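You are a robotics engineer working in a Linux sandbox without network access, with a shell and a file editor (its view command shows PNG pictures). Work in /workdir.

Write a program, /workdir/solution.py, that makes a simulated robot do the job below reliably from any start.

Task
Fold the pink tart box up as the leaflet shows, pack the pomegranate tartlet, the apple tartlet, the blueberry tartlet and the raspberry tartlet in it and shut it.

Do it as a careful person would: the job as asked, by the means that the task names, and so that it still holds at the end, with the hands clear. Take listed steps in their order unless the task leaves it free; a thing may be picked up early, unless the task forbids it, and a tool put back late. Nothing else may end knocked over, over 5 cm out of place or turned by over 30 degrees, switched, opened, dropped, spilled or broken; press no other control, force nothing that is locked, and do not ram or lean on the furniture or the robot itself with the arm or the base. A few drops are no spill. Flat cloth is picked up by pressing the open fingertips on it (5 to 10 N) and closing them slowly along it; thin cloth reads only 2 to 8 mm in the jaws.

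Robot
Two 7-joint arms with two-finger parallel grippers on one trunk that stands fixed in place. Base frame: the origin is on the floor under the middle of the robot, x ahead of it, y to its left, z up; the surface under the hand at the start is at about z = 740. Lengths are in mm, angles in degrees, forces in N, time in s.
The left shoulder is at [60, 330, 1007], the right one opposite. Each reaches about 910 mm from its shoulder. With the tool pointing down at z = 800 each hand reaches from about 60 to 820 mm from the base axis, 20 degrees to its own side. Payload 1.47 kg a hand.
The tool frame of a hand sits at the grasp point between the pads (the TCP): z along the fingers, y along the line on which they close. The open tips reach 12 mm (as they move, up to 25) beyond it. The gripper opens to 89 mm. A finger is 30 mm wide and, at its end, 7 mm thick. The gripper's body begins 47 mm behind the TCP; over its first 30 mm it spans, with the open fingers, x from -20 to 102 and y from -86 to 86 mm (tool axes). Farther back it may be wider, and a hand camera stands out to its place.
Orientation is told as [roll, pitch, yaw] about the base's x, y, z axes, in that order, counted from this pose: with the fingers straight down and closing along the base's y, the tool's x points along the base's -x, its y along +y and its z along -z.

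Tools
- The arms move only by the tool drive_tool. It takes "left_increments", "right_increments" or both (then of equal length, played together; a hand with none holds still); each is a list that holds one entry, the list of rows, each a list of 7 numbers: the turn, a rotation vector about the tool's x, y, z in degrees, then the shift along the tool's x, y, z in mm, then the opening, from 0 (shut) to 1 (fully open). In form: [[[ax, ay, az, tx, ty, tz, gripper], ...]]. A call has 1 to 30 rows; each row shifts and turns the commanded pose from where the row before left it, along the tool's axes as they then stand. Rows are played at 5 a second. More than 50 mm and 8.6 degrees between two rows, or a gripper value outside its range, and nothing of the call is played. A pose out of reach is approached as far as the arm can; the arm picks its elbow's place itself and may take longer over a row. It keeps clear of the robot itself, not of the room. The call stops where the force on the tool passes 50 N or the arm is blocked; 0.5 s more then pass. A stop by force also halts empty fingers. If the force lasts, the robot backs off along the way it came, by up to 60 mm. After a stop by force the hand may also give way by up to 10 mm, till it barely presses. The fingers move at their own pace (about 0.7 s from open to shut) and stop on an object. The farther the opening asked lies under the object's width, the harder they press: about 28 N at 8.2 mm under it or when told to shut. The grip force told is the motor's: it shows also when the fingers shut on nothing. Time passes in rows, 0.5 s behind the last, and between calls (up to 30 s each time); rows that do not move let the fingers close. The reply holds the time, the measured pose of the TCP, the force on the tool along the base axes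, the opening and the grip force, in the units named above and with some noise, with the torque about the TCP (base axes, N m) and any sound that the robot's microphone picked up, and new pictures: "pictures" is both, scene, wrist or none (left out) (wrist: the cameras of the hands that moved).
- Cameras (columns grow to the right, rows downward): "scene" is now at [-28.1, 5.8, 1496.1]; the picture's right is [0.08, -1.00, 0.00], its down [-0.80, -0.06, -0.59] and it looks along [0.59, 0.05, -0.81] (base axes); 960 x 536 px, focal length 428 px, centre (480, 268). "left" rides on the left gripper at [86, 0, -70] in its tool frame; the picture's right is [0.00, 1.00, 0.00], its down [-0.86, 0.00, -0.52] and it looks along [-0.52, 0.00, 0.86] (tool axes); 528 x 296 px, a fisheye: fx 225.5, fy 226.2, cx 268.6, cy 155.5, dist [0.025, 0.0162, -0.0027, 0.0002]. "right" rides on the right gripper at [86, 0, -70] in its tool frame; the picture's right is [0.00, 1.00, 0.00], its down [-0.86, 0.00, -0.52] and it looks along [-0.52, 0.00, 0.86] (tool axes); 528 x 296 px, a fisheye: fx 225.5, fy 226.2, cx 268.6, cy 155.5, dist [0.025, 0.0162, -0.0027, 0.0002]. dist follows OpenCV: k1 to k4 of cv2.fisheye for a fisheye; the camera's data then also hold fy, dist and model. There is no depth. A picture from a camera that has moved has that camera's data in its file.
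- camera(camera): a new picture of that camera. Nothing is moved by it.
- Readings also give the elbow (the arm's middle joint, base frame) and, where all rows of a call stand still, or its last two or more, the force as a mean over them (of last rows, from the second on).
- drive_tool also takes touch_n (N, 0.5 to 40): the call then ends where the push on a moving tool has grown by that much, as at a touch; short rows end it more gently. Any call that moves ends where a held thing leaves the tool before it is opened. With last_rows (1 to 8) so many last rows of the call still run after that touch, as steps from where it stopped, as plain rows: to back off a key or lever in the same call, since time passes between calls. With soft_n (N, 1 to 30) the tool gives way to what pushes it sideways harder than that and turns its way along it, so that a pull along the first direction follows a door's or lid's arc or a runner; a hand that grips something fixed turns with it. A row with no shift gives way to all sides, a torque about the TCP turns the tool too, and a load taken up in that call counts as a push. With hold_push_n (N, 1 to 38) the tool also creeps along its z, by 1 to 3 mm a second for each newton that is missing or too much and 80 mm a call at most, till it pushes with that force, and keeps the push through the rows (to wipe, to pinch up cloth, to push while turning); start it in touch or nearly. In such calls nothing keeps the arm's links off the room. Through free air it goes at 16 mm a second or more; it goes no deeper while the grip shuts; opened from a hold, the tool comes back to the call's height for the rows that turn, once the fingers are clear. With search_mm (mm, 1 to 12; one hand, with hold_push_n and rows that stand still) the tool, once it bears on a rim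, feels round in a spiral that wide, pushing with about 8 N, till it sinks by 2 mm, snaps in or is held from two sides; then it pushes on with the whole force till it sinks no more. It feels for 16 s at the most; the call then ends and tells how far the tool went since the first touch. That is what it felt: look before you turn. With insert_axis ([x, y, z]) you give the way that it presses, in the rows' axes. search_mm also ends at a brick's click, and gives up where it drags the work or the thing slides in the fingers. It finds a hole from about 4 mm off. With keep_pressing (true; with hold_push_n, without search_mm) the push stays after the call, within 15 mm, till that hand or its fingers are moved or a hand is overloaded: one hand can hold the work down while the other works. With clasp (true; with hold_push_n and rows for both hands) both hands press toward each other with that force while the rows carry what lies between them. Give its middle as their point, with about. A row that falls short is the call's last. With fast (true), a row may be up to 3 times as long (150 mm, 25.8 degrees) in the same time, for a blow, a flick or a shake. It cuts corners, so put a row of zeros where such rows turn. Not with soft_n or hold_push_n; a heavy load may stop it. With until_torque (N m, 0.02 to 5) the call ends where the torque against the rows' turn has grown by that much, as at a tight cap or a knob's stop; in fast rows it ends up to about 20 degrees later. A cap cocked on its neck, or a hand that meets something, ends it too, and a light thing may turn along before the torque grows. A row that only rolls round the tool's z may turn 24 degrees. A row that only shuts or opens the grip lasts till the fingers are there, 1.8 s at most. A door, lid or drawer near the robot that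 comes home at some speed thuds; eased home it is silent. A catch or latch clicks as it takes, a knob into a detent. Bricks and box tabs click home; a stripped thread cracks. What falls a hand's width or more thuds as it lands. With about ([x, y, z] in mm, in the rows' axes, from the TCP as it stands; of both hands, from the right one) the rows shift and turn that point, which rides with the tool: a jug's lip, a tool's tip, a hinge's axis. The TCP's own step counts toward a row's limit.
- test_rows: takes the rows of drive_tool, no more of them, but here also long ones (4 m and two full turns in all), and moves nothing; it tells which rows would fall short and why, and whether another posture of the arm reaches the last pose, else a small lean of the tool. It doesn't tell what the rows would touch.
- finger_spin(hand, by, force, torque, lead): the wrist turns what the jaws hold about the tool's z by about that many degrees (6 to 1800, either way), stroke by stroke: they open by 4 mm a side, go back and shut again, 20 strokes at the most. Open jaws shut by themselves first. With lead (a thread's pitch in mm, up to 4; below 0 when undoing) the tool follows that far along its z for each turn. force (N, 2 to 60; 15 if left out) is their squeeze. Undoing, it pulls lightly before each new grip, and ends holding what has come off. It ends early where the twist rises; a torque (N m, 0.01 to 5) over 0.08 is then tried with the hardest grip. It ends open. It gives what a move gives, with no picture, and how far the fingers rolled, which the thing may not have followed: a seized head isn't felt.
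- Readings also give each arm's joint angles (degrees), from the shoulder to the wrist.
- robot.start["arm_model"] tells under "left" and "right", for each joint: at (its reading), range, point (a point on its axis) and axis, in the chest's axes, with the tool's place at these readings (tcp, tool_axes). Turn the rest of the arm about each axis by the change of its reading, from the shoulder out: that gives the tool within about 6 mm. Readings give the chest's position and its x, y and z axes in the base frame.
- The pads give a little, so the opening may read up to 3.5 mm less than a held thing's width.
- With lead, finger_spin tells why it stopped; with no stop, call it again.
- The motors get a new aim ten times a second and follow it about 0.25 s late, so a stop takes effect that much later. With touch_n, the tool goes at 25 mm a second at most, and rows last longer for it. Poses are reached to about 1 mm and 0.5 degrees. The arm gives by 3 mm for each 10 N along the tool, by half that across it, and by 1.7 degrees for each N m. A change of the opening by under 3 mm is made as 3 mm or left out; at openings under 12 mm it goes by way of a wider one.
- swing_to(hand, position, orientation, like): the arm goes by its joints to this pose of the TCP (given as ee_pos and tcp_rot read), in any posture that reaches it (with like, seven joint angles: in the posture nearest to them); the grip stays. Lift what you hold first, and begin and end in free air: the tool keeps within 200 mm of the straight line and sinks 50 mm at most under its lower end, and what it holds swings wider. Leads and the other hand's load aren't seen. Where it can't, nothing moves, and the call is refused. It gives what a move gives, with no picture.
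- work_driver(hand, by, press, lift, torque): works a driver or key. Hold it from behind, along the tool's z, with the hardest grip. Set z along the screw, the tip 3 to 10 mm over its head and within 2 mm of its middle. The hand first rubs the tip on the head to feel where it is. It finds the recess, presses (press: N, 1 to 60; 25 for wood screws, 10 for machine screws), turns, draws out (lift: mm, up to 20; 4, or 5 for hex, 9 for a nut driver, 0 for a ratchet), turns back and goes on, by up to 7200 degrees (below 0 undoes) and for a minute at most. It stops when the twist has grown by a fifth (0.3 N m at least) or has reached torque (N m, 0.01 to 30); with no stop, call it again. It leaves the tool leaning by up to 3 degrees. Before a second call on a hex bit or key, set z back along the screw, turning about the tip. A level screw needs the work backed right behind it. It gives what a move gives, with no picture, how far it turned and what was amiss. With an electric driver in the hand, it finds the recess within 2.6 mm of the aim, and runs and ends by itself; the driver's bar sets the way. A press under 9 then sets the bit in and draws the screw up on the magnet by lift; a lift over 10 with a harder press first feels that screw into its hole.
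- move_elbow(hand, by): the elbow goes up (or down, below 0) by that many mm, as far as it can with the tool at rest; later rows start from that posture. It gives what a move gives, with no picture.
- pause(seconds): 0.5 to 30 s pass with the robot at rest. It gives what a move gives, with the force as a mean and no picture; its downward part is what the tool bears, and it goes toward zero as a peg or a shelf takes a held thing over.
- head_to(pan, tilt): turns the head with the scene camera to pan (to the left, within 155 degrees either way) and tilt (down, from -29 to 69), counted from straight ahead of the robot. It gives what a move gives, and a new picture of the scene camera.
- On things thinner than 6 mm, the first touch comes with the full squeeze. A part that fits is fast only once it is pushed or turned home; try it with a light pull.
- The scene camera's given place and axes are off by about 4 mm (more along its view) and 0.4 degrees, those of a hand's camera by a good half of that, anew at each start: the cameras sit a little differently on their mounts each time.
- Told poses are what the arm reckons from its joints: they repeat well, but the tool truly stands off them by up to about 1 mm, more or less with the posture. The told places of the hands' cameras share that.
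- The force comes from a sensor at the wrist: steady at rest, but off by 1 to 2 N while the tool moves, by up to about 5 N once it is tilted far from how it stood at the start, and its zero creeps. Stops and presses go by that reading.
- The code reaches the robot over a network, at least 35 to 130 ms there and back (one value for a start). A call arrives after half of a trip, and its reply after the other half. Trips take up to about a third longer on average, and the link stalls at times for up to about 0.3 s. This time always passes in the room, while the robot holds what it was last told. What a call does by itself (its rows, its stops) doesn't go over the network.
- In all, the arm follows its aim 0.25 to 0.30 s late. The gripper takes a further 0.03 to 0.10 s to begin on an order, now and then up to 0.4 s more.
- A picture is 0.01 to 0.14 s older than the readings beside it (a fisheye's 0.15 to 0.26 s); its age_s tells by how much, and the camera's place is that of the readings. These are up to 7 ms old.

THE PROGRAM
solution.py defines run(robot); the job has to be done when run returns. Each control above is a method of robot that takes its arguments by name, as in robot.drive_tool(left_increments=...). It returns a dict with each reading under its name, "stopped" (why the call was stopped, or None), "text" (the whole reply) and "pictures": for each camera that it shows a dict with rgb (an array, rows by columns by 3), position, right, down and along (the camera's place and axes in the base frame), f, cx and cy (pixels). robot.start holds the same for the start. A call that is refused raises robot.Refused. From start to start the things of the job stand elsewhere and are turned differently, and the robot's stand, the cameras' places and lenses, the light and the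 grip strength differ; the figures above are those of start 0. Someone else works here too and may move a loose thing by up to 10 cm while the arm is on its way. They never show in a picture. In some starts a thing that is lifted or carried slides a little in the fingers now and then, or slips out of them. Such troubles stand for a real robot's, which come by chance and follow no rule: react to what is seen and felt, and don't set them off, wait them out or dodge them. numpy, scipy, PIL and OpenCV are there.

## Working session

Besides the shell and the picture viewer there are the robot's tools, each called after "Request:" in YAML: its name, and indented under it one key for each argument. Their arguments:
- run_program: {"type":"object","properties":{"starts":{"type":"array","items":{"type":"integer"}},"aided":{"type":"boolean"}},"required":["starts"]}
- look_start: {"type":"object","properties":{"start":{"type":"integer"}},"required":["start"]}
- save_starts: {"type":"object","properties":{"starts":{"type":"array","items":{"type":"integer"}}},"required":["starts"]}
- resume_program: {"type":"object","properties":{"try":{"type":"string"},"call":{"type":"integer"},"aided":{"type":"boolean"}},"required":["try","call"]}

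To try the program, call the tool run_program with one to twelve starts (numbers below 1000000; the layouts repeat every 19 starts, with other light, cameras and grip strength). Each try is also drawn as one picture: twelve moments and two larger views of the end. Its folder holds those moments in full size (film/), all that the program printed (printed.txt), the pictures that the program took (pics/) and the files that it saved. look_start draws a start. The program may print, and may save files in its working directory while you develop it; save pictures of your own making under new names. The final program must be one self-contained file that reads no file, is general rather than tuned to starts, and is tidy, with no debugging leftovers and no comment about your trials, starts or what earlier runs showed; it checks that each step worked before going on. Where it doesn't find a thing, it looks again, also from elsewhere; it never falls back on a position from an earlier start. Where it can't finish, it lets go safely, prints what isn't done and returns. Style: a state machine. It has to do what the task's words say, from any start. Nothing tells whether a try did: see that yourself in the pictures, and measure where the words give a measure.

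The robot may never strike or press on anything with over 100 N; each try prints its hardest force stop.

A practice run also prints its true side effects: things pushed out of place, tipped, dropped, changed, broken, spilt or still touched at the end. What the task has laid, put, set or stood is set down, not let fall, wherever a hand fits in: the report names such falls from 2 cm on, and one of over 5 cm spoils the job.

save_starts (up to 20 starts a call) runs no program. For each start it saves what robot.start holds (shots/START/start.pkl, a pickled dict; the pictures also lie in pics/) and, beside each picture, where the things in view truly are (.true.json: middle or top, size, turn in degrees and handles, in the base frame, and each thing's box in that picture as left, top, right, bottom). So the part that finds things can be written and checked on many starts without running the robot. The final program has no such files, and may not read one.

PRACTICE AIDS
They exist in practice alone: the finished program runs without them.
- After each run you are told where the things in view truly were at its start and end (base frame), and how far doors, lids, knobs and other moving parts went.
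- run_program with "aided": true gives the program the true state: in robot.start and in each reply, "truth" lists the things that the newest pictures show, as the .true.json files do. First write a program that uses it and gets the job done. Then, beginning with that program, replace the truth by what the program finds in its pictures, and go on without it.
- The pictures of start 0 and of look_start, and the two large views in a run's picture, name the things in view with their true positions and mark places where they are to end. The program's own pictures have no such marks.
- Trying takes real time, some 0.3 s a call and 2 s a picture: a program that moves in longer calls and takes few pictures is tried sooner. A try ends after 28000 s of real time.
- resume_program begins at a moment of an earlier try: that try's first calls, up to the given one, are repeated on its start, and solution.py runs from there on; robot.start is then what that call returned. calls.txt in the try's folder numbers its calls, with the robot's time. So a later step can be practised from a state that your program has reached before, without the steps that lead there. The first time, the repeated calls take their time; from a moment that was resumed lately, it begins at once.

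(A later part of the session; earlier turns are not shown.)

View /workdir/runs/042_start199/film.png

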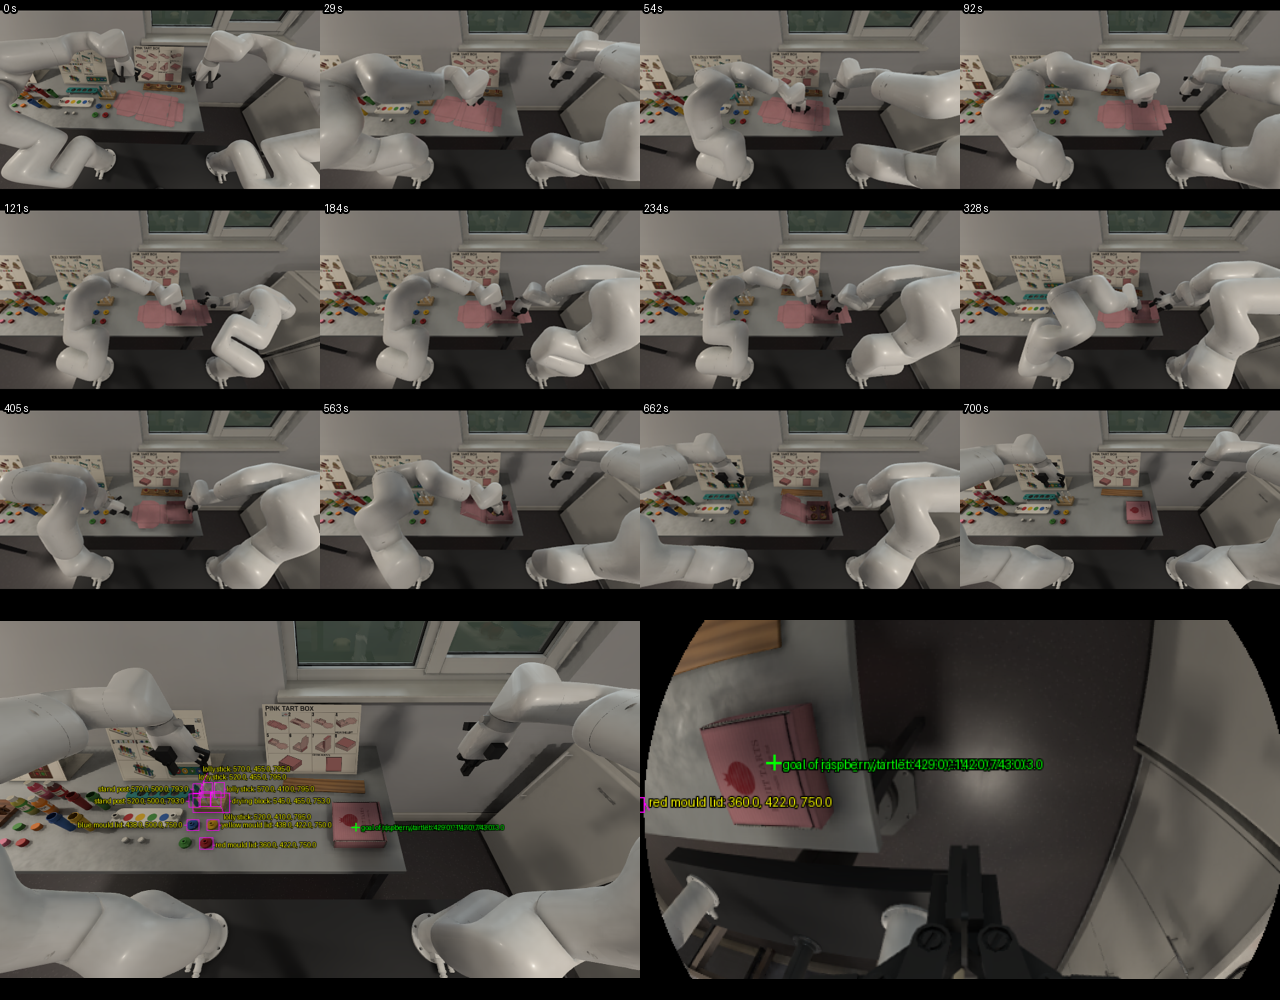

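```bash
cd /workdir; cat src/c_job.py
```

```text
# ---------------------------------------------------------------- poses on the box

END = {LEFT: 1, RIGHT: -1}  # the end of the box, along Y, at which a hand works
OTHER = {LEFT: RIGHT, RIGHT: LEFT}
FRONT_WALL = -88.3  # Y of the middle of the doubled front wall
AJAR = 28  # the opening of jaws that pass over that wall


def leaning(hand, side=FAR):
    """Each wrist leans away from the other hand, and the right one off its shoulder when it works near it."""
    return tool(-15 * END[hand], tip_out=-11 if (hand, side) == (RIGHT, NEAR) else 0)


def bearing(hand, place):
    """The heading from a hand's shoulder to a place."""
    away = place - SHOULDER[hand]
    return np.clip(np.degrees(np.arctan2(away[1], away[0])), -45, 45)


def fork(box, side, angle, y, opening):
    """Level jaws, from beyond the table's edge, round the front ear of a side that stands at angle."""
    c, s = cos_sin(angle)
    axes = turn('y', -side * angle) @ tool(90, heading=-8 if side == NEAR else 0)
    return box.aim((side * (86.6 + 30 * c), y, 1.5 + 30 * s), axes, opening)


def on_side(box, side, angle, radius=38):
    return box.against(leaning(RIGHT, side), (side * 86.6, -55, 1.5), side * X, Z, angle, radius)


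def on_ear(box, hand, side, angle):
    return box.against(leaning(hand, side), (side * 87, END[hand] * 88.3, 12), END[hand] * Y, -side * X, angle, 40)


def on_inner_wall(box, front, top):
    """Behind the inner wall, with the front wall at front and its two upper creases at top in all."""
    (c, s), (c_top, s_top) = cos_sin(front), cos_sin(front + top / 2)
    hinge = (0, -91.6 - 50.9 * c - 6.7 * c_top, 1.5 + 50.9 * s + 6.7 * s_top)
    return box.against(tool(np.interp(front + top, (70, 190), (45, 0))), hinge, -Y, Z, front + top, 36)


def across_front(box, angle):
    """One finger on the upright front wall, the other on the inner wall, which is angle from flat."""
    c, s = cos_sin(angle - 180)
    y, z = -85 + 36 * c + 1.5 * s, 52.4 - 36 * s + 1.5 * c
    lean = np.interp(angle, (150, 180, 210, 270), (40, 25, 3, 0))
    opening = (y + 93.1) / cos_sin(lean)[0]
    return box.aim((0, y + 3, z), tool(lean), opening, (0, -opening / 2, 0))


def pinching(box, lean, width, opening):
    """The outer pad on the top of the upright front wall, the inner one width from it."""
    return box.aim((0, -93.1, 52), tool(lean), width, (0, width / 2, -30))._replace(opening=opening)


def under_lid(box, angle, radius):
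    """Behind the lid, which turns together with the back wall."""
    return box.against(tool(-np.interp(angle, (0, 45, 90), (35, 45, 30))), (0, 91.6, 1.5), Y, Z, angle, radius)


def on_lid(box, axes, back, angle, radius):
    """On the outside of the lid, with the back wall at back and the lid at angle from flat."""
    c, s = cos_sin(back)
    return box.against(axes, (0, 91.6 + 51.1 * c, 1.5 + 51.1 * s), Y, Z, angle, radius)


def claw(box, gap, opening=OPEN):
    """One finger on the lid, which is gap degrees from shut, the other behind the back wall."""
    c, s = cos_sin(gap)
    y, z = 91.6 - 79 * c + 1.5 * s, 52.6 + 79 * s + 1.5 * c
    return box.aim((0, y, z), tool(-np.degrees(np.arccos((94.5 - y) / OPEN))), opening, (0, opening / 2, 0))


def on_hanging_flap(box, gap, angle):
    c, s = cos_sin(gap)
    return box.against(tool(38), (0, 91.6 - 173 * c, 52.6 + 173 * s), Y, Z, 180 - gap + angle, 23)


# ---------------------------------------------------------------- the job

class Job:
    """Each state does one step, looks at the result and returns the state that comes next."""

    PARKED = {RIGHT: ((470, -450, 260), (-16, -10, 0, 120, 0, 70, -16)),
              LEFT: ((470, 400, 260), (-10, -10, 0, 120, 0, 70, -10))}
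    FORK_POSTURE = (-57, 39, -6, 114, 42, 113, -75)
    SLOTS = ((-35, 35), (-35, -35), (35, -35), (35, 35))
    ENTRY = ((160, 67), (130, 86), (70, 86))  # X and height of a carried tartlet on its way in, at Y = 35
    MOST_TRIES = {'survey': 4, 'place_blank': 10, 'pack': 22}

    def __init__(self, robot):
        self.arms = Arms(robot)
        self.box = self.corner = self.board = None
        self.mount = {}
        self.folds = dict.fromkeys(PANELS, 0.0)
        self.tartlets, self.packed = {}, {}  # by name: where last seen; in which slot
        self.holder = None  # the hand that keeps the box in place
        self.check = None  # the look that belongs to the step under way
        self.tries = Counter()

    def run(self):
        state = self.survey
        while state:
            self.tries[state.__name__] += 1
            if self.tries[state.__name__] > self.MOST_TRIES.get(state.__name__, 8):
                return self.give_up(state)
            try:
                state = state()
            except Mishap as mishap:
                print(f'{state.__name__}: {mishap}')
                if not self.recover():
                    return self.give_up(state)
        print('The box is folded, packed and shut.')

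    # ------------------------------------------------------------ states

    def survey(self):
        for hand, (place, posture) in self.PARKED.items():
            self.arms.swing(hand, Frame(0, 0).aim(place, tool(), OPEN), posture)
        pan = (0, 20, -20, 0)[self.tries['survey'] - 1]
        picture = self.arms.picture('scene', 'head_to', pan=pan, tilt=52)
        box, _, mismatch = fit_box(picture, search_box(picture, Frame(450, 0), self.folds, 350, 50), self.folds)
        self.board = find_board(picture, box)
        if mismatch > 0.12 or self.board is None:
            return self.survey
        self.box, self.corner = box, find_table(picture, box.origin[:2] - (160, 270), 200)
        return self.calibrate

    def calibrate(self):
        """The flat blank serves as a target to find how each hand's camera sits."""
        hand = next((hand for hand in (RIGHT, LEFT) if hand not in self.mount), None)
        if not hand:
            return self.find_row
        self.park(OTHER[hand])
        pictures = [self.view_from(hand, self.box.point((0, 60, height)), heading)
                    for heading, height in ((-45, 330), (45, 270), (0, 310))]
        self.measure(pictures[-1], {})
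        self.mount[hand] = mount_error(pictures, self.box)
        self.corner = find_table(remounted(pictures[-1], self.mount[hand]), self.corner, 30)
        return self.calibrate

    def find_row(self):
        self.search_tartlets(TARTLETS)
        self.board[0] = np.median([place[0] for place in self.tartlets.values()])
        return self.place_blank

    def place_blank(self):
        """The front wall and its ears have to overhang the table's right edge, to be lifted from below."""
        self.stand_by(RIGHT)
        self.look(LEFT, 50, height=310)
        slack = 7 if self.tries['place_blank'] < 6 else 10
        return self.place_blank if self.drag_to_edge(slack) else self.start_sides

    def start_sides(self):
        """Rolls each side up by its front ear, far enough for a finger to get behind it."""
        self.hold_base(LEFT, 25)
        low = [side for side in (NEAR, FAR) if self.folds[named(side, 'side')] < 32]
        if not low:
            return self.set_sides
        if self.drag_to_edge(slack=10):
            return self.place_blank
        arms, box = self.arms, self.box
        above = lambda side: box.aim((side * 100, -175, 85), tool(90), 18)
        arms.set_opening(RIGHT, 18)
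        arms.swing(RIGHT, box.aim((-60, -200, 130), tool(90), 18), self.FORK_POSTURE)
        with self.checked(RIGHT, -170, {named(side, 'side'): 43 for side in low}):
            for side in low:
                start = self.folds[named(side, 'side')]
                arms.move(RIGHT, [above(side)] + [fork(box, side, start, -167, 18)] * 2)
                arms.move(RIGHT, [fork(box, side, start, -126, 18), fork(box, side, start, -126, 9)], step=15)
                roll = [*np.linspace(start, 96, 13), *[96] * 8, *range(88, 55, -8)]
                arms.move(RIGHT, [fork(box, side, angle, -126, 9) for angle in roll]
                          + [fork(box, side, 56, -126, 18), fork(box, side, 56, -167, 18), above(side)])
            arms.move(RIGHT, [box.aim((60, -180, 120), tool(45))])
        return self.start_sides

    def set_sides(self):
        """Card springs back, so a side is bent far over and kept there for a while."""
        self.hold_base(LEFT, 25)
        side = self.first_below((FAR, NEAR), 'side', 85)
        if not side:
            return self.fold_front_ears
        box, again = self.box, self.again(named(side, 'side'))
        way = [box.aim((side * 147, -55, z), leaning(RIGHT, side)) for z in (75, 22)] + [on_side(box, side, 90, 30)]
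        way += [on_side(box, side, angle) for angle in (105, 120, 135, 146, 156, 165 + 2 * again)]
        with self.checked(RIGHT, -170, {named(side, 'side'): 90, named(side, 'front ear'): -25}):
            self.arms.move(RIGHT, way, step=25)
            self.arms.wait(12 + 6 * again)
            self.arms.move(RIGHT, [on_side(box, side, angle) for angle in (140, 120, 100, 70)]
                           + [box.aim((side * 125, -55, 75), leaning(RIGHT, side))])
        # The back ear is out of sight from here; the wall that it meets bends it as far as its twin.
        self.folds[named(side, 'back ear')] = self.folds[named(side, 'front ear')]
        return self.set_sides

    def fold_front_ears(self):
        self.hold_base(LEFT, 25)
        return self.fold_front_ears if self.fold_ear(RIGHT, 'front ear') else self.fold_back_ears

    def fold_back_ears(self):
        self.hold_base(RIGHT, -40)
        return self.fold_back_ears if self.fold_ear(LEFT, 'back ear') else self.square_sides

    def square_sides(self):
        """Folding the ears levers the sides outward; the front only rolls over ears that stand level."""
        self.hold_base(LEFT, 55)
        box, angle = self.box, 95 + 3 * self.again('squaring')
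        with self.checked(RIGHT, -170, {named(side, 'side'): 90 for side in (NEAR, FAR)}):
            for side in (FAR, NEAR):
                outside = [box.aim((side * 135, -55, z), leaning(RIGHT, side)) for z in (80, 38)]
                self.arms.move(RIGHT, outside + [on_side(box, side, angle)] * 6 + outside[::-1], step=25)
        askew = self.first_below((NEAR, FAR), 'side', 84)
        return self.square_sides if askew and self.tries['square_sides'] < 4 else self.bend_front

    def bend_front(self):
        """Lifts the front wall from below and bends the inner wall over it, to set the creases."""
        self.hold_base(LEFT, 55)
        if self.folds['front'] > 25 and self.folds['top'] + self.folds['inner'] > 45:
            return self.roll_front
        if self.drag_to_edge(slack=16):
            return self.bend_front
        box = self.box
        way = [box.aim((0, -235, z), tool(45)) for z in (75, -28)]
        way += [on_inner_wall(box, front, max(front, 0) / 4) for front in (-16, *range(0, 81, 10), 88, 88)]
        way += [on_inner_wall(box, 90, top) for top in (*range(40, 131, 15), *[140] * 10, 100, 70, 40)]
        with self.checked(RIGHT, -170, {'front': 48, 'top': 53, 'inner': 17}):
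            self.arms.move(RIGHT, way + [box.aim((0, -100, 125), tool(30))])
        return self.bend_front

    def roll_front(self):
        """Squeezes the inner wall down over the ears. The jaws close aslant, so that the inner pad
        drags it upward and its tabs clear the base."""
        if self.folds['front'] > 80:
            return self.lock_front
        self.hold_base(LEFT, 55)
        arms, box = self.arms, self.box
        self.check = (RIGHT, -170, {'front': 55, 'top': 57, 'inner': 40})
        outer_finger = lambda y, z: box.aim((0, y, z), tool(42), OPEN, (0, OPEN / 2, 0))
        way = [outer_finger(y, z) for y, z in ((-190, 115), (-180, 75), (-150, 30), (-130, 20), (-130, 20))]
        way += [outer_finger(-91.6 - 40 * c, 40 * s) for c, s in map(cos_sin, (45, 60, 75, 85, 93, 93))]
        arms.move(RIGHT, way)
        arms.move(RIGHT, [across_front(box, angle) for angle in np.repeat((150, 165, 180, 195, 210, 225, 235), 2)])
        for _ in range(3):
            for stage in ((-12, 34, 33), (-12, 28, 25), (-12, 22, 18), (-11, 17, 12), (-6, 13, 2), (0, 9.7, 2)):
                arms.move(RIGHT, [pinching(box, *stage)] * 2)
            if 8 < arms.opening(RIGHT) < 12:
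                break
        else:
            raise Mishap('the front wall has not closed up')
        self.folds.update(front=90, top=90, inner=90, **{named(side, 'front ear'): 90 for side in (NEAR, FAR)})
        return self.lock_front

    def lock_front(self):
        """The pads drag the inner wall down till both tabs click into their slots; a press sends them home."""
        if self.folds['front'] < 80:
            return self.roll_front
        arms, box = self.arms, self.box
        with self.checked(RIGHT, -150, {'front': 90, 'top': 90, 'inner': 90}):
            if not 8 < arms.opening(RIGHT) < 12:
                self.close_on_front()
            for force in (24, 29, 35):
                if arms.clicks < 2:
                    arms.move(RIGHT, [arms.aim[RIGHT]] * 8, hold_push_n=force)
            arms.set_opening(RIGHT, AJAR)
            arms.lift(RIGHT, 60)
            arms.move(RIGHT, [box.aim((0, FRONT_WALL, 80), tool(), opening) for opening in (AJAR, 0, 0, 0)])
            arms.press(RIGHT, box.aim((0, FRONT_WALL, 55), tool()), 24)
            arms.lift(RIGHT, 50)
        if self.folds['front'] < 80 or (arms.clicks < 2 and self.again('locking') < 3):
            return self.lock_front
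        self.folds.update(front=90, top=90, inner=90)
        return self.raise_back

    def raise_back(self):
        self.swing_lid_up(reach=335, radius=243, angle=92)
        return self.lay_lid if self.folds['back'] > 20 else self.raise_back

    def lay_lid(self):
        """The flap and the wings can only be creased against the table, so the lid goes back onto it."""
        self.grip_front()
        way = [self.box.against(tool(), (0, 91.6, 1.5), Y, -Z, -angle, 130) for angle in (*range(70, 0, -7), *[1] * 6)]
        with self.checked(LEFT, 200, {'back': 6, 'lid': 0}, height=310):
            self.arms.move(LEFT, [self.box.aim((0, 140, 260), tool())] + way + [self.box.aim((0, 215, 120), tool())])
        return self.fold_flap if self.lid_angle() < 20 else self.lay_lid

    def fold_flap(self):
        """The flap is left short of square: pressing on the front wall, it is what keeps the lid shut."""
        if self.folds['flap'] > 48:
            return self.fold_wings
        on_flap = lambda a: self.box.against(tool(-np.interp(a, (40, 120), (40, 15))), (0, 315.7, 1.5), Y, Z, a, 30)
        with self.checked(LEFT, 200, {'flap': 62, 'back': 6, 'lid': 0}, height=310):
            self.reach_under(0, 345 if self.folds['flap'] < 20 else 325, tool(-40))
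            self.pin_lid(0)
            angles = (45, 58, 70, 85, 100, 115, *[125 + 6 * self.again('flap')] * 8, 100, 70, 45)
            self.arms.move(LEFT, [*map(on_flap, angles), self.box.aim((0, 360, 70), leaning(LEFT))])
< truncated lines 297-449 >
...ox.aim((0, y, 3), leaning(hand)), 27)
            self.look(OTHER[hand], END[hand] * -170)
        raise Mishap('the box does not stay under the hand')

    def close_on_front(self):
        jaws = lambda z, opening: self.box.aim((0, FRONT_WALL, z), tool(), opening)
        self.arms.move(RIGHT, [jaws(85, AJAR), jaws(85, AJAR), jaws(20, AJAR)] + [jaws(20, 2)] * 4)
        if not 7 < self.arms.opening(RIGHT) < 14:
            raise Mishap('the front wall is not in the jaws')

    def grip_front(self):
        """Takes the front wall in the right hand and puts the box square and well onto the table."""
        if self.arms.gripping:
            return
        self.let_go()
        self.close_on_front()
        self.holder = self.arms.gripping = RIGHT
        self.place_box(self.work_place(155))
        self.arms.move(RIGHT, [self.box.aim((0, FRONT_WALL, 20), tool(), 2)] * 2, step=20)

    def reach_under(self, x, y, axes, run_up=40):
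        """Tips the box so that the lid leaves the table, and slips the left fingers under it."""
        self.grip_front()
        arms, box = self.arms, self.box
        arms.move(LEFT, [box.aim((x, y + run_up, 120), axes)])
        arms.raise_elbow(LEFT)
        arms.move(LEFT, [box.aim((x, y + run_up, 7), axes)])
        arms.move(RIGHT, [box.pitched(angle).aim((0, FRONT_WALL, 20), tool(), 2) for angle in (3, 6, 8, 8, 8)])
        arms.move(LEFT, [box.aim((x, y, 7), axes)], step=20)
        arms.move(RIGHT, [box.pitched(angle).aim((0, FRONT_WALL, 19), tool(), 2) for angle in (5, 2, 0, 0)])

    def pin_lid(self, x):
        """Presses the lid onto the table, which bends up whatever lies on the left fingers."""
        self.let_go(stand_by=False)
        self.arms.move(RIGHT, [self.box.aim((x, 203, z), tool(28)) for z in (80, 30)])
        self.arms.move(RIGHT, [self.box.aim((x, 203, 10), tool(28))], step=10)
        self.holder = RIGHT
        self.arms.press(RIGHT, self.box.aim((x, 203, 4), tool(28)), 28)

    def swing_lid_up(self, reach, radius, angle):
        with self.checked(LEFT, 300, {'back': 32, 'lid': 4}, height=390):
            self.reach_under(0, reach, tool(-35), run_up=375 - reach)
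            angles = (*np.linspace(10, angle, 19), *[angle] * 12, *np.linspace(angle - 7, 25, 10))
            self.arms.move(LEFT, [under_lid(self.box, a, radius) for a in angles]
                           + [self.box.aim((0, y, z), tool(-20)) for y, z in ((365, 120), (350, 280))])

    def claw_lid(self):
        """Brings the lid down to 25 degrees from shut. The back wall has to stand by then, or the wings land
        on the ears; a lid whose crease is still stiff takes it along, otherwise it needs a push of its own."""
        arms, box, start = self.arms, self.box, min(self.lid_angle() - 16, 30)
        arms.move(LEFT, [box.aim((0, 360, 250), tool(-30))])
        arms.raise_elbow(LEFT)
        if self.folds['lid'] > 25:
            behind = Frame(*box.point((0, 90, 0))[:2], box.yaw)
            arms.move(LEFT, [claw(behind, 66)] + [claw(box, gap) for gap in (66, 66, 55, 45, 35, 25, 25)], step=20)
            return
        pusher = lambda angle: tool(-np.interp(angle, (100, 155), (45, 32)))
        arms.move(LEFT, [under_lid(box, start - 5, 265)] + [under_lid(box, a, 205) for a in np.linspace(start, 97, 15)])
        arms.move(LEFT, [on_lid(box, pusher(angle), 89, angle, 79) for angle in (*range(105, 156, 7), *[154] * 8)]
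                  + [claw(box, 25, opening) for opening in (0, 15, 30, 45, 60, 75, OPEN, OPEN, OPEN)])

    # ------------------------------------------------------------ parts of the packing step

    @staticmethod
    def around(place, z, axes, opening):
        """The pads round a tartlet at place, with their middle z above the table."""
        return Aim(vec(place[0], place[1], TABLE + z) - 10 * axes[:, 2], axes, opening)

    def clearance(self, place, heading):
        """How far the open fingers round place keep from the box's walls and the other tartlets."""
        corners = np.array([(x, y, 0) for x in (-15, 15) for y in (-40, 40)] + [(0, -40, 0), (0, 40, 0)])
        corners = place + corners @ turn('z', heading).T
        from_walls = np.abs(np.abs(self.box.local(corners)[:, :2]) / (0.866, 0.883)).max(axis=1) - 100
        gaps = [np.linalg.norm((corners - other)[:, :2], axis=1).min() - 27 for other in self.tartlets.values()]
        return min(gaps + [(from_walls * (-1 if self.inside_box(place) else 1)).min() - 4])

    def grasp_axes(self, hand, place, lean):
        """Leaning outward from the shoulder, as far as that leaves room for the fingers."""
        merit = lambda heading: min(self.clearance(place, heading), 8) - abs(heading - bearing(hand, place)) / 30
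        return tool(0, lean, max(range(-75, 76, 5), key=merit))

    def slot_axes(self, slot, lean):
        """The jaws open along a diagonal, between the neighbours."""
        return self.box.axes @ tool(0, lean, 45 * np.sign(slot[0] * slot[1]))

    def plan_carry(self, place, slots):
        """The least lean, and the hand and slot for it, with which the whole way is within reach."""
        entry = self.box.point((self.ENTRY[0][0], 35, 0))
        for lean in range(10, 31, 2):
            for slot in slots:
                for hand in (RIGHT, LEFT):
                    way = [(place, self.grasp_axes(hand, place, lean)), (entry, tool(0, lean, bearing(hand, entry))),
                           (self.box.point((*slot, 0)), self.slot_axes(slot, lean))]
                    wrists = [wrist(self.around(spot, 60, axes, 0)) for spot, axes in way]
                    if np.linalg.norm(np.subtract(wrists, SHOULDER[hand]), axis=1).max() < 690:
                        return lean, hand, slot
        raise Mishap('a tartlet is out of reach')

    def pick(self, name, place, hand, lean):
        """Takes a tartlet with a light grip, unless the looks on the way down show that it has been moved."""
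        arms = self.arms
        self.park(OTHER[hand])
        self.rise(hand, 220)
        for z in (225, 95):
            axes = self.grasp_axes(hand, place, lean)
            arms.move(hand, [self.around(place, z, axes, 78)] * 3)
            before, place = place, self.locate(hand, name, place)
            if np.linalg.norm((place - before)[:2]) > 15:
                self.tartlets[name] = place
                return False
        arms.move(hand, [self.around(place, 70, axes, 68)] * 2)
        if arms.move(hand, [self.around(place, place[2] - TABLE + 20, axes, 68)], step=5, touch_n=4):
            raise Mishap(f'the fingers met something beside the {name} tartlet')
        arms.set_opening(hand, 60)
        arms.set_opening(hand, 46.5, rows=4)
        arms.gripping = hand
        arms.move(hand, [self.around(place, 67, axes, 46.5)] * 2, step=12)
        if arms.squeeze(hand) < 0.5:
            raise Mishap(f'the {name} tartlet is not in the jaws')
        return True

    def set_into_box(self, hand, lean, slot):
        """Low along the far side of the box, clear of the raised lid, then over the wall and down to a touch."""
        arms = self.arms
        over = lambda z, opening=46.5: self.around(self.box.point((*slot, 0)), z, self.slot_axes(slot, lean), opening)
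        if not self.inside_box(arms.tip(hand)):
            way = [(self.box.point((x, 35, 0)), z) for x, z in self.ENTRY]
            axes = tool(0, lean, bearing(hand, way[0][0]))
            arms.move(hand, [self.around(spot, z, axes, 46.5) for spot, z in way] + [over(80)], step=20)
        arms.move(hand, [over(71)] * 2, step=20)
        if self.box_has_moved(hand):
            arms.lift(hand, 15)
            arms.move(hand, [over(86), over(71)], step=20)
        arms.move(hand, [over(34)], step=20)
        arms.move(hand, [over(19)], step=3, touch_n=2.5)
        arms.gripping = None
        arms.set_opening(hand, 62)
        arms.move(hand, [over(45, 62), over(130, 62)] + [over(150, 78)] * 3, step=25)

    def inside_box(self, place):
        return np.abs(self.box.local(place)[:2]).max() < 70

    # ------------------------------------------------------------ free moves

    def rise(self, hand, height):
        missing = TABLE + height - self.arms.tip(hand)[2]
        if missing > 5:
            with contextlib.suppress(OutOfReach):
                self.arms.lift(hand, missing)

    def park(self, hand):
        aim = Frame(0, 0).aim(self.PARKED[hand][0], tool(), self.arms.aim[hand].opening)
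        if np.linalg.norm(self.arms.aim[hand].position - aim.position) > 20:
            self.rise(hand, 220)
            self.arms.move(hand, [aim])

    def free_hand_for(self, place):
        """Chooses the hand that reaches a place well, raises it and parks the other."""
        left, right = (np.linalg.norm((place - SHOULDER[hand])[:2]) for hand in (LEFT, RIGHT))
        hand = RIGHT if right < max(700, left) else LEFT
        self.park(OTHER[hand])
        self.rise(hand, 220)
        return hand

    def stand_by(self, hand):
        """Out of the other hand's way, at its own end of the box."""
        y = 260 * END[hand]
        if self.box.local(self.arms.tip(hand))[1] / y < 0.8:
            self.rise(hand, 75)
            self.arms.move(hand, [self.box.aim((20, y, 170), tool())])

    def let_go(self, stand_by=True):
        hand, self.holder = self.holder, None
        if not hand:
            return
        if self.arms.gripping == hand:
            self.arms.gripping = None
            self.arms.set_opening(hand, AJAR)
        self.arms.lift(hand, 75)
        if stand_by:
            self.stand_by(hand)

    def clear_hands(self):
        """Sets down what is carried; the working hand draws back first, the holding hand after it."""
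        arms = self.arms
        if arms.gripping and not self.holder:
            hand, arms.gripping = arms.gripping, None
            if arms.squeeze(hand) > 0.5:
                position, axes, opening = arms.aim[hand]
                arms.move(hand, [Aim(vec(*position[:2], TABLE + 26), axes, opening)], step=4, touch_n=2.5)
            arms.set_opening(hand, 62)
        for hand in (LEFT, RIGHT):
            arms.sync(hand)
            if hand != self.holder and arms.tip(hand)[2] < TABLE + 150:
                if 2 < arms.opening(hand) < 55:
                    arms.set_opening(hand, min(arms.opening(hand) + 35, 62), rows=5)
                position, axes, opening = arms.aim[hand]
                with contextlib.suppress(OutOfReach):
                    arms.move(hand, [Aim(position - 55 * axes[:, 2], axes, opening)], step=20)
                if hand == LEFT and opening > 80:
                    arms.set_opening(hand, 0, rows=5)  # or the lid may spring in between the fingers
                self.rise(hand, 110)
        self.let_go()

    def recover(self):
        """After a mishap: hands clear, then a look at what has become of the box."""
        hand, y, expected = self.check or (RIGHT, -60, {})
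        for attempt in range(4):
            try:
                self.clear_hands()
                if self.box:
                    self.park(OTHER[hand])
                    self.rise(hand, 250)
                    self.look(hand, y * (1, 0.6, 1.2, 0.3)[attempt], expected, height=360)
                return True
            except Mishap as mishap:
                print(f'recovering: {mishap}')
        return False

    def give_up(self, state):
        with contextlib.suppress(Mishap):
            self.clear_hands()
            self.finish()
        step, packed = state.__name__.replace('_', ' '), ', '.join(self.packed) or 'nothing'
        print(f'Not done: the step "{step}" and those after it. Packed: {packed}.')

    # ------------------------------------------------------------ looking

    def picture(self, hand):
        return remounted(self.arms.picture(hand), self.mount.get(hand, np.zeros(6)))

    def view_from(self, hand, eye, heading=0.0):
        """A picture straight down from eye, or from as near to the robot as the arm allows."""
        axes = tool(0, 15, heading)
        self.arms.move(hand, [Aim(vec(max(eye[0], 440), *eye[1:]) - axes @ CAMERA, axes, 0.0)] * 3)
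        self.arms.raise_elbow(hand)
        return self.picture(hand)

    def look(self, hand, y, expected=None, height=260):
        """Measures the box from above y. Expected holds the folds that may have changed, with a guess."""
        self.measure(self.view_from(hand, self.box.point((20, y, height))), expected or {})
        self.check = None

    @contextlib.contextmanager
    def checked(self, hand, y, expected, height=260):
        """Follows a step with a look. If the step breaks off, recover takes that look instead."""
        self.check = (hand, y, expected)
        yield
        self.look(hand, y, expected, height)

    def measure(self, picture, expected, carried=()):
        picture = dict(picture, tartlets=[*self.tartlets.values(), *carried])
        box, folds, mismatch = find_box(picture, self.box, self.folds, expected)
        if mismatch > 0.12:
            raise Mishap('the box does not look as expected')
        self.place_box(box)
        self.folds = folds

    def place_box(self, box):
        """What has been packed goes with the box."""
        self.tartlets.update({name: box.point(self.box.local(self.tartlets[name])) for name in self.packed})
        self.box = box

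    def box_has_moved(self, hand):
        """A close look, past the tartlet in the jaws. It is too rough to improve on a place that still holds."""
        before = self.box
        self.measure(self.picture(hand), {}, carried=[self.arms.tip(hand) - 7 * Z])
        moved = np.linalg.norm(self.box.origin - before.origin) > 10
        if not moved:
            self.place_box(before)
        return moved

    def search_tartlets(self, names):
        """Looks over the board, then beside it and over the box, till all of these are found."""
        places = [self.board + (0, y, 0) for y in (0, -150, 150)]
        places += [self.box.origin + (x, y, 0) for x, y in ((130, 0), (0, -140), (170, 160), (170, -120))]
        for place in places:
            picture = self.view_from(self.free_hand_for(place), vec(*place[:2], TABLE + 340))
            self.note_tartlets(picture, place, 200)
            if all(name in self.tartlets for name in names):
                return
        raise Mishap('a tartlet is nowhere to be seen')

    def note_tartlets(self, picture, centre, reach, expected=None):
        found = name_tartlets(find_tartlets(picture, centre, reach), {**self.tartlets, **(expected or {})})
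        self.tartlets.update({name: place for name, place in found.items() if name not in self.packed})

    def locate(self, hand, name, expected):
        self.note_tartlets(self.picture(hand), expected, 130, {name: expected})
        if name not in self.tartlets:
            raise Mishap(f'the {name} tartlet is not where it was')
        return self.tartlets.pop(name)


def run(robot):
    Job(robot).run()
```

```bash
cd /workdir; head -c 600 runs/042_start199/calls.txt; echo; grep -n -i "click" runs/042_start199/calls.txt | cut -c1-260; wc runs/042_start199/calls.txt
```

```text
1 3.1 s swing_to
2 6.4 s swing_to
3 7.5 s head_to
4 12.8 s drive_tool
5 12.9 s camera
6 16.1 s drive_tool
7 16.2 s camera
8 18.4 s drive_tool
9 18.4 s camera
10 20.4 s drive_tool
11 23.8 s drive_tool
12 26.2 s drive_tool
13 26.2 s camera
14 29.4 s drive_tool
15 29.5 s camera
16 31.7 s drive_tool
17 31.7 s camera
18 33.9 s drive_tool
19 37.1 s drive_tool
20 40.5 s drive_tool
21 40.5 s camera
22 42.6 s drive_tool
23 46.2 s drive_tool
24 46.2 s camera
25 48.3 s drive_tool
26 49.3 s drive_tool
27 51.5 s drive_tool
28 53.7 s drive_tool
29 54.7 s drive_tool
30 56.9 s drive_tool
31 58.8 s drive_tool

 354 1416 7743 runs/042_start199/calls.txt
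```

```bash
cd /workdir; sed -n 290,452p src/c_job.py
```

```text
            return self.fold_wings
        on_flap = lambda a: self.box.against(tool(-np.interp(a, (40, 120), (40, 15))), (0, 315.7, 1.5), Y, Z, a, 30)
        with self.checked(LEFT, 200, {'flap': 62, 'back': 6, 'lid': 0}, height=310):
            self.reach_under(0, 345 if self.folds['flap'] < 20 else 325, tool(-40))
            self.pin_lid(0)
            angles = (45, 58, 70, 85, 100, 115, *[125 + 6 * self.again('flap')] * 8, 100, 70, 45)
            self.arms.move(LEFT, [*map(on_flap, angles), self.box.aim((0, 360, 70), leaning(LEFT))])
            self.let_go()
        return self.fold_flap

    def fold_wings(self):
        side = self.first_below((FAR, NEAR), 'wing', 81)
        if not side:
            return self.open_lid
        wing = named(side, 'wing')
        again = self.again(wing)
        pusher = lambda lean: tool(-lean, heading=lean / 4 - 28 if side == NEAR else 0)
        with self.checked(LEFT, 200, {wing: 90, 'back': 6, 'lid': 0}, height=310):
            if self.folds[wing] < 25:
                self.reach_under(side * 120, 285, pusher(45))
                entry = ((115, 285, 11, 45), (109, 285, 15, 45), (103, 284, 17, 45), (99, 282, 19, 45),
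                         (99, 282, 19, 45), (103, 272, 22, 35), (103, 263, 26, 20))
            else:
                entry = ((143, 263, 75, 20), (143, 263, 17, 20), (103, 263, 22, 20))
            self.pin_lid(side * 12)
            way = [self.box.aim((side * x, y, z), pusher(lean)) for x, y, z, lean in entry]
            angles = (100, 115, 130, 145, 160, *[169 + again] * (15 + 15 * again), 140, 110, 80, 60)
            way += [self.box.against(pusher(20), (side * 82, 263, 1.5), side * X, Z, angle, 31) for angle in angles]
            self.arms.move(LEFT, way + [self.box.aim((side * 115, 263, 75), pusher(20))])
            self.let_go()
        return self.fold_wings

    def open_lid(self):
        self.swing_lid_up(reach=303, radius=205, angle=103)
        return self.pack if self.lid_angle() > 25 else self.open_lid

    def pack(self):
        """A tartlet counts as packed once it has been seen standing in a free corner of the box."""
        self.let_go()
        name = next((name for name in TARTLETS if name not in self.packed), None)
        if not name:
            return self.shut_lid
        if name not in self.tartlets:
            self.search_tartlets([name])
        free = [slot for slot in self.SLOTS if slot not in self.packed.values()]
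        place = self.box.local(self.tartlets[name])[:2]
        slot = min(free, key=lambda slot: np.linalg.norm(place - slot))
        if self.inside_box(self.tartlets[name]) and min(place * np.sign(slot)) > 25:
            self.packed[name] = slot
            return self.pack
        place = self.tartlets.pop(name)
        lean, hand, slot = self.plan_carry(place, free)
        if self.pick(name, place, hand, lean):
            self.set_into_box(hand, lean, slot)
            self.tartlets[name] = self.locate(hand, name, self.box.point((*slot, 0)))
        return self.pack

    def shut_lid(self):
        """The left hand brings the lid over while the right one backs the box, then tucks the flap in."""
        self.park(LEFT)
        self.look(RIGHT, -100, {'flap': 60, 'back': self.folds['back'], 'lid': self.folds['lid']}, height=310)
        if self.lid_angle() < 22:
            return self.open_lid
        if np.linalg.norm(self.box.origin - self.work_place(155).origin) > 30 or abs(self.box.yaw) > 8:
            self.grip_front()
            self.let_go()
            return self.shut_lid
        arms, box = self.arms, self.box
        self.check = (RIGHT, -100, {'back': 60, 'lid': 40})
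        arms.move(RIGHT, [box.aim((0, y, z), tool(38)) for y, z in ((-120, 90), (-112, 38), (-99, 38), (-99, 38))])
        self.claw_lid()
        angles = (40, 55, 70, 80, 90, 100, 110, 116, 116, 116)
        arms.move(RIGHT, [box.aim((0, y, z), tool(38)) for y, z in ((-135, 45), (-130, 125))]
                  + [on_hanging_flap(box, 25, angle) for angle in angles], step=25)
        descent = ((22, 114), (19, 112), (16, 110), (16, 110), (13.5, 108), (11.5, 106), (11.5, 106))
        arms.move_together({LEFT: [claw(box, gap) for gap, _ in descent],
                            RIGHT: [on_hanging_flap(box, gap, angle) for gap, angle in descent]})
        arms.move(RIGHT, [box.aim((0, -105, 66), tool(38)), box.aim((0, -105, 100), tool(38)),
                          box.aim((0, -62, 98), tool(28))], step=15)
        gaps = (10, 8, 6, 4, 2, 1, 0, 0)
        arms.move_together({LEFT: [claw(box, gap + 3) for gap in gaps],
                            RIGHT: [on_lid(box, tool(28), 90, 180 - gap, 152) for gap in gaps]})
        arms.wait(5)
        self.park(LEFT)
        return self.check_lid

    def check_lid(self):
        """The head's slanting view shows a lid that stands only a little ajar."""
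        self.finish()
        self.measure(self.arms.picture('scene'), {'back': 88, 'lid': 92, 'flap': 88})
        return self.finish if self.lid_angle() > 173 else self.shut_lid

    def finish(self):
        for hand in (LEFT, RIGHT):
            self.park(hand)

    # ------------------------------------------------------------ parts of the folding steps

    def first_below(self, sides, part, angle):
        return next((side for side in sides if self.folds[named(side, part)] < angle), None)

    def lid_angle(self):
        return self.folds['back'] + self.folds['lid']

    def again(self, task):
        """How often this has been tried before, counting to three."""
        self.tries[task] += 1
        return min(self.tries[task] - 1, 3)

    def work_place(self, from_edge):
        """Well on the table and clear of the board, but not so near that the right arm meets the trunk."""
        near_edge, right_edge = self.corner
        return Frame(max(min(max(430, near_edge + 135), self.board[0] - 202), 372), right_edge + from_edge)

    def drag_to_edge(self, slack):
        """Drags the box with open fingertips unless it lies well enough; tells whether it did."""
        arms, box, goal = self.arms, self.box, self.work_place(108)
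        off = box.origin - goal.origin
        if abs(off[0]) < slack + 3 and abs(off[1]) < slack and abs(box.yaw) < 0.4 * slack:
            return False
        self.let_go()
        self.stand_by(RIGHT)
        arms.move(LEFT, [box.aim((0, 50, 75), tool(), OPEN)] * 3)
        arms.press(LEFT, box.aim((0, 50, 4), tool(), OPEN), 12)
        height = arms.aim[LEFT].position[2]
        # On the spot, the play of the fingers swallows the first degrees of a turn.
        twist = box.yaw + np.clip(box.yaw, -4, 4) * np.interp(np.linalg.norm(off), (8, 20), (1, 0))
        for share in (1 / 3, 2 / 3, 1):
            self.box = Frame(*(box.origin - share * off)[:2], box.yaw - share * twist)
            aim = self.box.aim((0, 50, 3), tool(), OPEN)
            aim.position[2] = height
            arms.move(LEFT, [aim, aim], step=12, hold_push_n=12, keep_pressing=True)
            height = arms.aim[LEFT].position[2]
        arms.lift(LEFT, 75)
        return True

    def fold_ear(self, hand, part):
        """Folds the next ear at this hand's end of the box; tells whether there was one to fold."""
        side = self.first_below((NEAR, FAR), part, 76)
        if not side:
            return False
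        box, end, again = self.box, END[hand], self.again(named(side, part))
        way = [box.aim((side * 124, end * 70, z), leaning(hand, side)) for z in (80, 14, 14)]
        angles = (*range(-20, 141, 20), *[160 + 2 * again] * (10 + 15 * again), 130, 100, 75, 55)
        way += [on_ear(box, hand, side, angle) for angle in angles]
        with self.checked(hand, end * 170, {named(side, part): 87, named(side, 'side'): 88}):
            self.arms.move(hand, way + [box.aim((side * 45, end * 120, 80), leaning(hand, side))], step=30)
        return True

    def hold_base(self, hand, y):
        """One hand bears down on the base; the other stands by and looks where the box has come to lie."""
        for _ in range(3):
            if self.holder == hand and np.linalg.norm(self.box.local(self.arms.tip(hand)) - (0, y, 3)) < 16:
                return
            self.let_go()
            self.stand_by(OTHER[hand])
            self.look(hand, END[hand] * 60, height=280)
            self.arms.move(hand, [self.box.aim((0, y, 75), leaning(hand))])
            self.holder = hand
            self.arms.press(hand, self.box.aim((0, y, 3), leaning(hand)), 27)
            self.look(OTHER[hand], END[hand] * -170)
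        raise Mishap('the box does not stay under the hand')
```

```bash
cd /workdir; sed -n 115,200p runs/042_start199/calls.txt | tr '\n' ';'; echo; cat dev/hook.py dev/aid.py dev/res.py; cat dev/mk.sh
```

```text
115 249.1 s drive_tool;116 251.3 s drive_tool;117 252.8 s drive_tool;118 252.9 s camera;119 258.4 s drive_tool;120 263.8 s drive_tool;121 265.6 s drive_tool;122 265.6 s camera;123 272.7 s drive_tool;124 276.6 s drive_tool;125 278.6 s drive_tool;126 278.7 s camera;127 283.6 s drive_tool;128 287.9 s drive_tool;129 289.7 s drive_tool;130 291.2 s drive_tool;131 292.3 s drive_tool;132 293.8 s drive_tool;133 294.8 s drive_tool;134 296.4 s drive_tool;135 297.6 s drive_tool;136 298.6 s drive_tool;137 300.1 s drive_tool;138 301.9 s drive_tool;139 302.7 s drive_tool;140 303.7 s drive_tool;141 305.4 s drive_tool;142 307.5 s drive_tool;143 309.7 s drive_tool;144 311.9 s drive_tool;145 314.1 s drive_tool;146 315.3 s drive_tool;147 316.9 s drive_tool;148 317.7 s drive_tool;149 319.9 s drive_tool;150 321.1 s drive_tool;151 322.7 s drive_tool;152 322.8 s camera;153 327.8 s drive_tool;154 332.4 s drive_tool;155 333.2 s drive_tool;156 334.5 s drive_tool;157 335.5 s drive_tool;158 336.6 s drive_tool;159 338.2 s drive_tool;160 339.7 s drive_tool;161 341.3 s drive_tool;162 343.5 s drive_tool;163 345.7 s drive_tool;164 347.9 s drive_tool;165 350.1 s drive_tool;166 351.3 s drive_tool;167 352.9 s drive_tool;168 353.7 s drive_tool;169 355.9 s drive_tool;170 357.1 s drive_tool;171 358.7 s drive_tool;172 359.9 s move_elbow;173 360.0 s camera;174 361.9 s drive_tool;175 362.9 s drive_tool;176 364.7 s drive_tool;177 367.9 s drive_tool;178 369.3 s drive_tool;179 371.1 s drive_tool;180 372.5 s move_elbow;181 373.7 s drive_tool;182 375.3 s drive_tool;183 376.5 s drive_tool;184 377.9 s drive_tool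;185 384.5 s drive_tool;186 388.9 s drive_tool;187 390.7 s drive_tool;188 390.8 s camera;189 397.3 s drive_tool;190 398.9 s drive_tool;191 399.0 s camera;192 401.7 s drive_tool;193 403.6 s move_elbow;194 404.9 s drive_tool;195 406.5 s drive_tool;196 407.5 s drive_tool;197 408.9 s drive_tool;198 410.3 s drive_tool;199 411.5 s drive_tool;200 414.2 s drive_tool;


# ======================= development hooks (not part of the final program)
import builtins, pickle, time
np.set_printoptions(precision=1, suppress=True, linewidth=220)
def print(*a, **k):
    with open('log.txt', 'a') as f: builtins.print(*a, file=f, **k)
TRUTH = {}
CALLS = [0]
def _note(rep):
    t = rep.get('truth')
    if t:
        for x in (t['things'] if isinstance(t, dict) else t): TRUTH[x['name']] = dict(x, at=CALLS[0])
_STD = ('clock', 'left_', 'right_', 'chest', 'head', 'left joints', 'right joints', 'stops so')
_call = Arms.call
def _logged(self, control, **arguments):
    if not CALLS[0]: _note(self.robot.start)
    CALLS[0] += 1
    rep = _call(self, control, **arguments); _note(rep)
    hands = [h for h in (LEFT, RIGHT) if h + '_increments' in arguments or arguments.get('hand') == h]
    extra = [l[:170] for l in rep.get('text', '').split('\n') if control != 'camera' and l.strip() and not l.startswith(_STD)]
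    B = getattr(getattr(self, 'job', None), 'box', None) or Frame(0, 0)
    s = ''
    rep_, rep = rep, self.reading
    for h in hands:
        m = self.measured(h)
        s += f" {h[0].upper()} {B.local(m.position + m.axes[:, 2] * tip_length(m.opening))} F{vec(*rep[h + '_ft_force']) @ B.axes} o{rep[h + '_opening']}/{rep[h + '_finger_force']}"
        s += f" e{rep[h + '_elbow'][2]:.0f}"
        if extra or control in ('swing_to', 'move_elbow'): s += f" j{np.round(rep[h + '_joint angles']).astype(int).tolist()}" + (f" by{arguments['by']:.0f}" if 'by' in arguments else '')
    if control != 'camera': print(f"  #{CALLS[0]} t{rep['clock']:.0f} {control[:5]}{s}", *extra)
    return rep_
Arms.call = _logged
SHORT = {'left lid wing': 'near wing', 'right lid wing': 'far wing', 'lid': 'lid', 'lid flap': 'flap', 'back wall': 'back', 'front wall': 'front', 'wall top': 'top', 'inner wall': 'inner',
         'left side': 'near side', 'right side': 'far side', 'left back ear': 'near back ear', 'right back ear': 'far back ear', 'left front ear': 'near front ear', 'right front ear': 'far front ear'}
def true_folds(): return {v: TRUTH['pink tart box ' + k]['now'] for k, v in SHORT.items() if 'pink tart box ' + k in TRUTH}
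def abbr(n): return ''.join(w[0] for w in n.split()).upper() if ' ' in n else n
def dump(name, obj):
    with open(name, 'wb') as f: pickle.dump(obj, f)

# ---- aided stand-ins: the truth overrides estimates that are far off; every look is dumped
LOOKS = []
OVERRIDE = False
def _state_logger(name):
    f = getattr(Job, name)
    def g(self):
        self.arms.job = self
        print(f'== {name} t{self.arms.reading["clock"]:.0f} #{CALLS[0]}')
        if hasattr(self.arms.robot, 'tag'): self.arms.robot.tag = name
        with open('states.pkl', 'ab') as sf: pickle.dump((name, CALLS[0], {k: ((*v.origin[:2], v.yaw) if k == 'box' and v else v) for k, v in vars(self).items() if k != 'arms'}, {h: tuple(a) for h, a in self.arms.aim.items()}, self.arms.clicks, self.arms.gripping), sf)
        if name == STOP_AT: raise SystemExit
        return f(self)
    g.__name__ = name; setattr(Job, name, g)
STOP_AT = None
for _n in ('survey calibrate find_row place_blank start_sides set_sides fold_front_ears fold_back_ears square_sides bend_front roll_front lock_front '
           'raise_back lay_lid fold_flap fold_wings open_lid pack shut_lid check_lid finish recover').split(): _state_logger(_n)
def _save(**k):
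    LOOKS.append(k)
    with open('looks.pkl', 'ab') as f: pickle.dump(k, f)
def _fresh(name): return name in TRUTH and TRUTH[name]['at'] == CALLS[0]
_measure = Job.measure
_find_box = find_box
LAST = [None]
def find_box(*a):
    LAST[0] = _find_box(*a); return LAST[0]
def _aided_measure(self, picture, expected, carried=()):
    before = (self.box.origin[0], self.box.origin[1], self.box.yaw), dict(self.folds)
    tf = {v: TRUTH['pink tart box ' + k]['now'] for k, v in SHORT.items() if _fresh('pink tart box ' + k)}
    b = TRUTH.get('pink tart box') if _fresh('pink tart box') else None
    ok = cv2.imencode('.png', picture['rgb'])[1]
    _save(kind='box', call=CALLS[0], picture=dict(picture, rgb=ok, hands=[tuple(h) for h in picture['hands']]), before=before, expected=expected, things=[*self.tartlets.values(), *carried], folds=tf, box=b)
    try: _measure(self, picture, expected, carried)
    except Mishap as e:
        print('   MEASURE FAILED', e, LAST[0] and LAST[0].mismatch)
        if not (OVERRIDE and b): raise
    s = f'   box {self.box.origin[:2]} {self.box.yaw:.1f} m{LAST[0].mismatch * 100 if LAST[0] else 0:.0f}'
    if b:
        e = self.box.origin[:2] - b['centre'][:2]; ey = self.box.yaw - b['yaw']; s += f' err {e} {ey:.1f} tilt {b["tilt"]}'
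        if OVERRIDE and (np.abs(e).max() > 4 or abs(ey) > 1.5) and len(self.mount) == 2: self.box = Frame(*b['centre'][:2], b['yaw']); s += ' OVERRIDE'
    for k in self.folds:
        t = tf.get(k)
        if k in expected or (t is not None and abs(t - self.folds[k]) > 6): s += f' {abbr(k)}={self.folds[k]:.0f}' + (f'/{t:.0f}' if t is not None else '')
        if OVERRIDE and k in expected and t is not None and abs(t - self.folds[k]) > 4: self.folds[k] = t; s += '!'
    print(s)
Job.measure = _aided_measure
_note_tartlets = Job.note_tartlets
_name_tartlets = name_tartlets
def name_tartlets(found, last_seen):
    named_ = _name_tartlets(found, last_seen); T = {n: TRUTH[n + ' tartlet'] for n in TARTLETS if _fresh(n + ' tartlet')}
    print('   tartlets', len(found), *[f"{n[0]}{p - (0, 0, TABLE)}" + (f"e{(p - T[n]['centre'])[:2]}" if n in T else '') for n, p in named_.items()], 'missing', [n[0] for n in T if n not in named_])
    return named_
def _nt(self, picture, centre, reach, expected=None):
    T = {n: TRUTH[n + ' tartlet'] for n in TARTLETS if _fresh(n + ' tartlet')}
    _save(kind='tartlets', call=CALLS[0], picture=dict(picture, rgb=cv2.imencode('.png', picture['rgb'])[1], hands=[tuple(h) for h in picture['hands']]), centre=centre, reach=reach, truth=T, last={**self.tartlets, **(expected or {})})
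    _note_tartlets(self, picture, centre, reach, expected)
Job.note_tartlets = _nt
_mount_error = mount_error
def mount_error(pictures, box):
    _save(kind='mount', pictures=[dict(p, rgb=cv2.imencode('.png', p['rgb'])[1], hands=[tuple(h) for h in p['hands']]) for p in pictures], before=(*box.origin[:2], box.yaw), box=TRUTH.get('pink tart box'))
    e = _mount_error(pictures, box); print('   mount', np.round(e, 2).tolist()); return e
_find_table = find_table
def find_table(picture, corner, reach):
    c = _find_table(picture, corner, reach); print('   corner', c); return c
_run = run
def run(robot):
    try: _run(robot)
    except SystemExit: pass
    print('END', {abbr(k): v for k, v in true_folds().items()})
"""usage: res.py RUN CALL STATE -> prints code that restores the job as it was at the last state before CALL and goes on at STATE"""
import pickle, sys
S=[]
with open(f'/workdir/runs/{sys.argv[1]}/states.pkl','rb') as f:
    while True:
        try: S.append(pickle.load(f))
        except EOFError: break
s=[s for s in S if s[1]<=int(sys.argv[2])][-1]
print(f'''
_S = pickle.loads({pickle.dumps(s)!r})
def _resume(self):
    vars(self).update(_S[2]); self.box = Frame(*_S[2]['box']); self.arms.clicks = _S[4]; self.arms.job = self; self.tries.clear()
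    {sys.argv[4] if len(sys.argv) > 4 else ''}
    return self.{sys.argv[3]}
_resume.__name__ = 'survey'; Job.survey = _resume
''')
#!/bin/bash
# concatenates the given files into solution.py
cd /workdir; cat "$@" > solution.py; python3 -m py_compile solution.py
```

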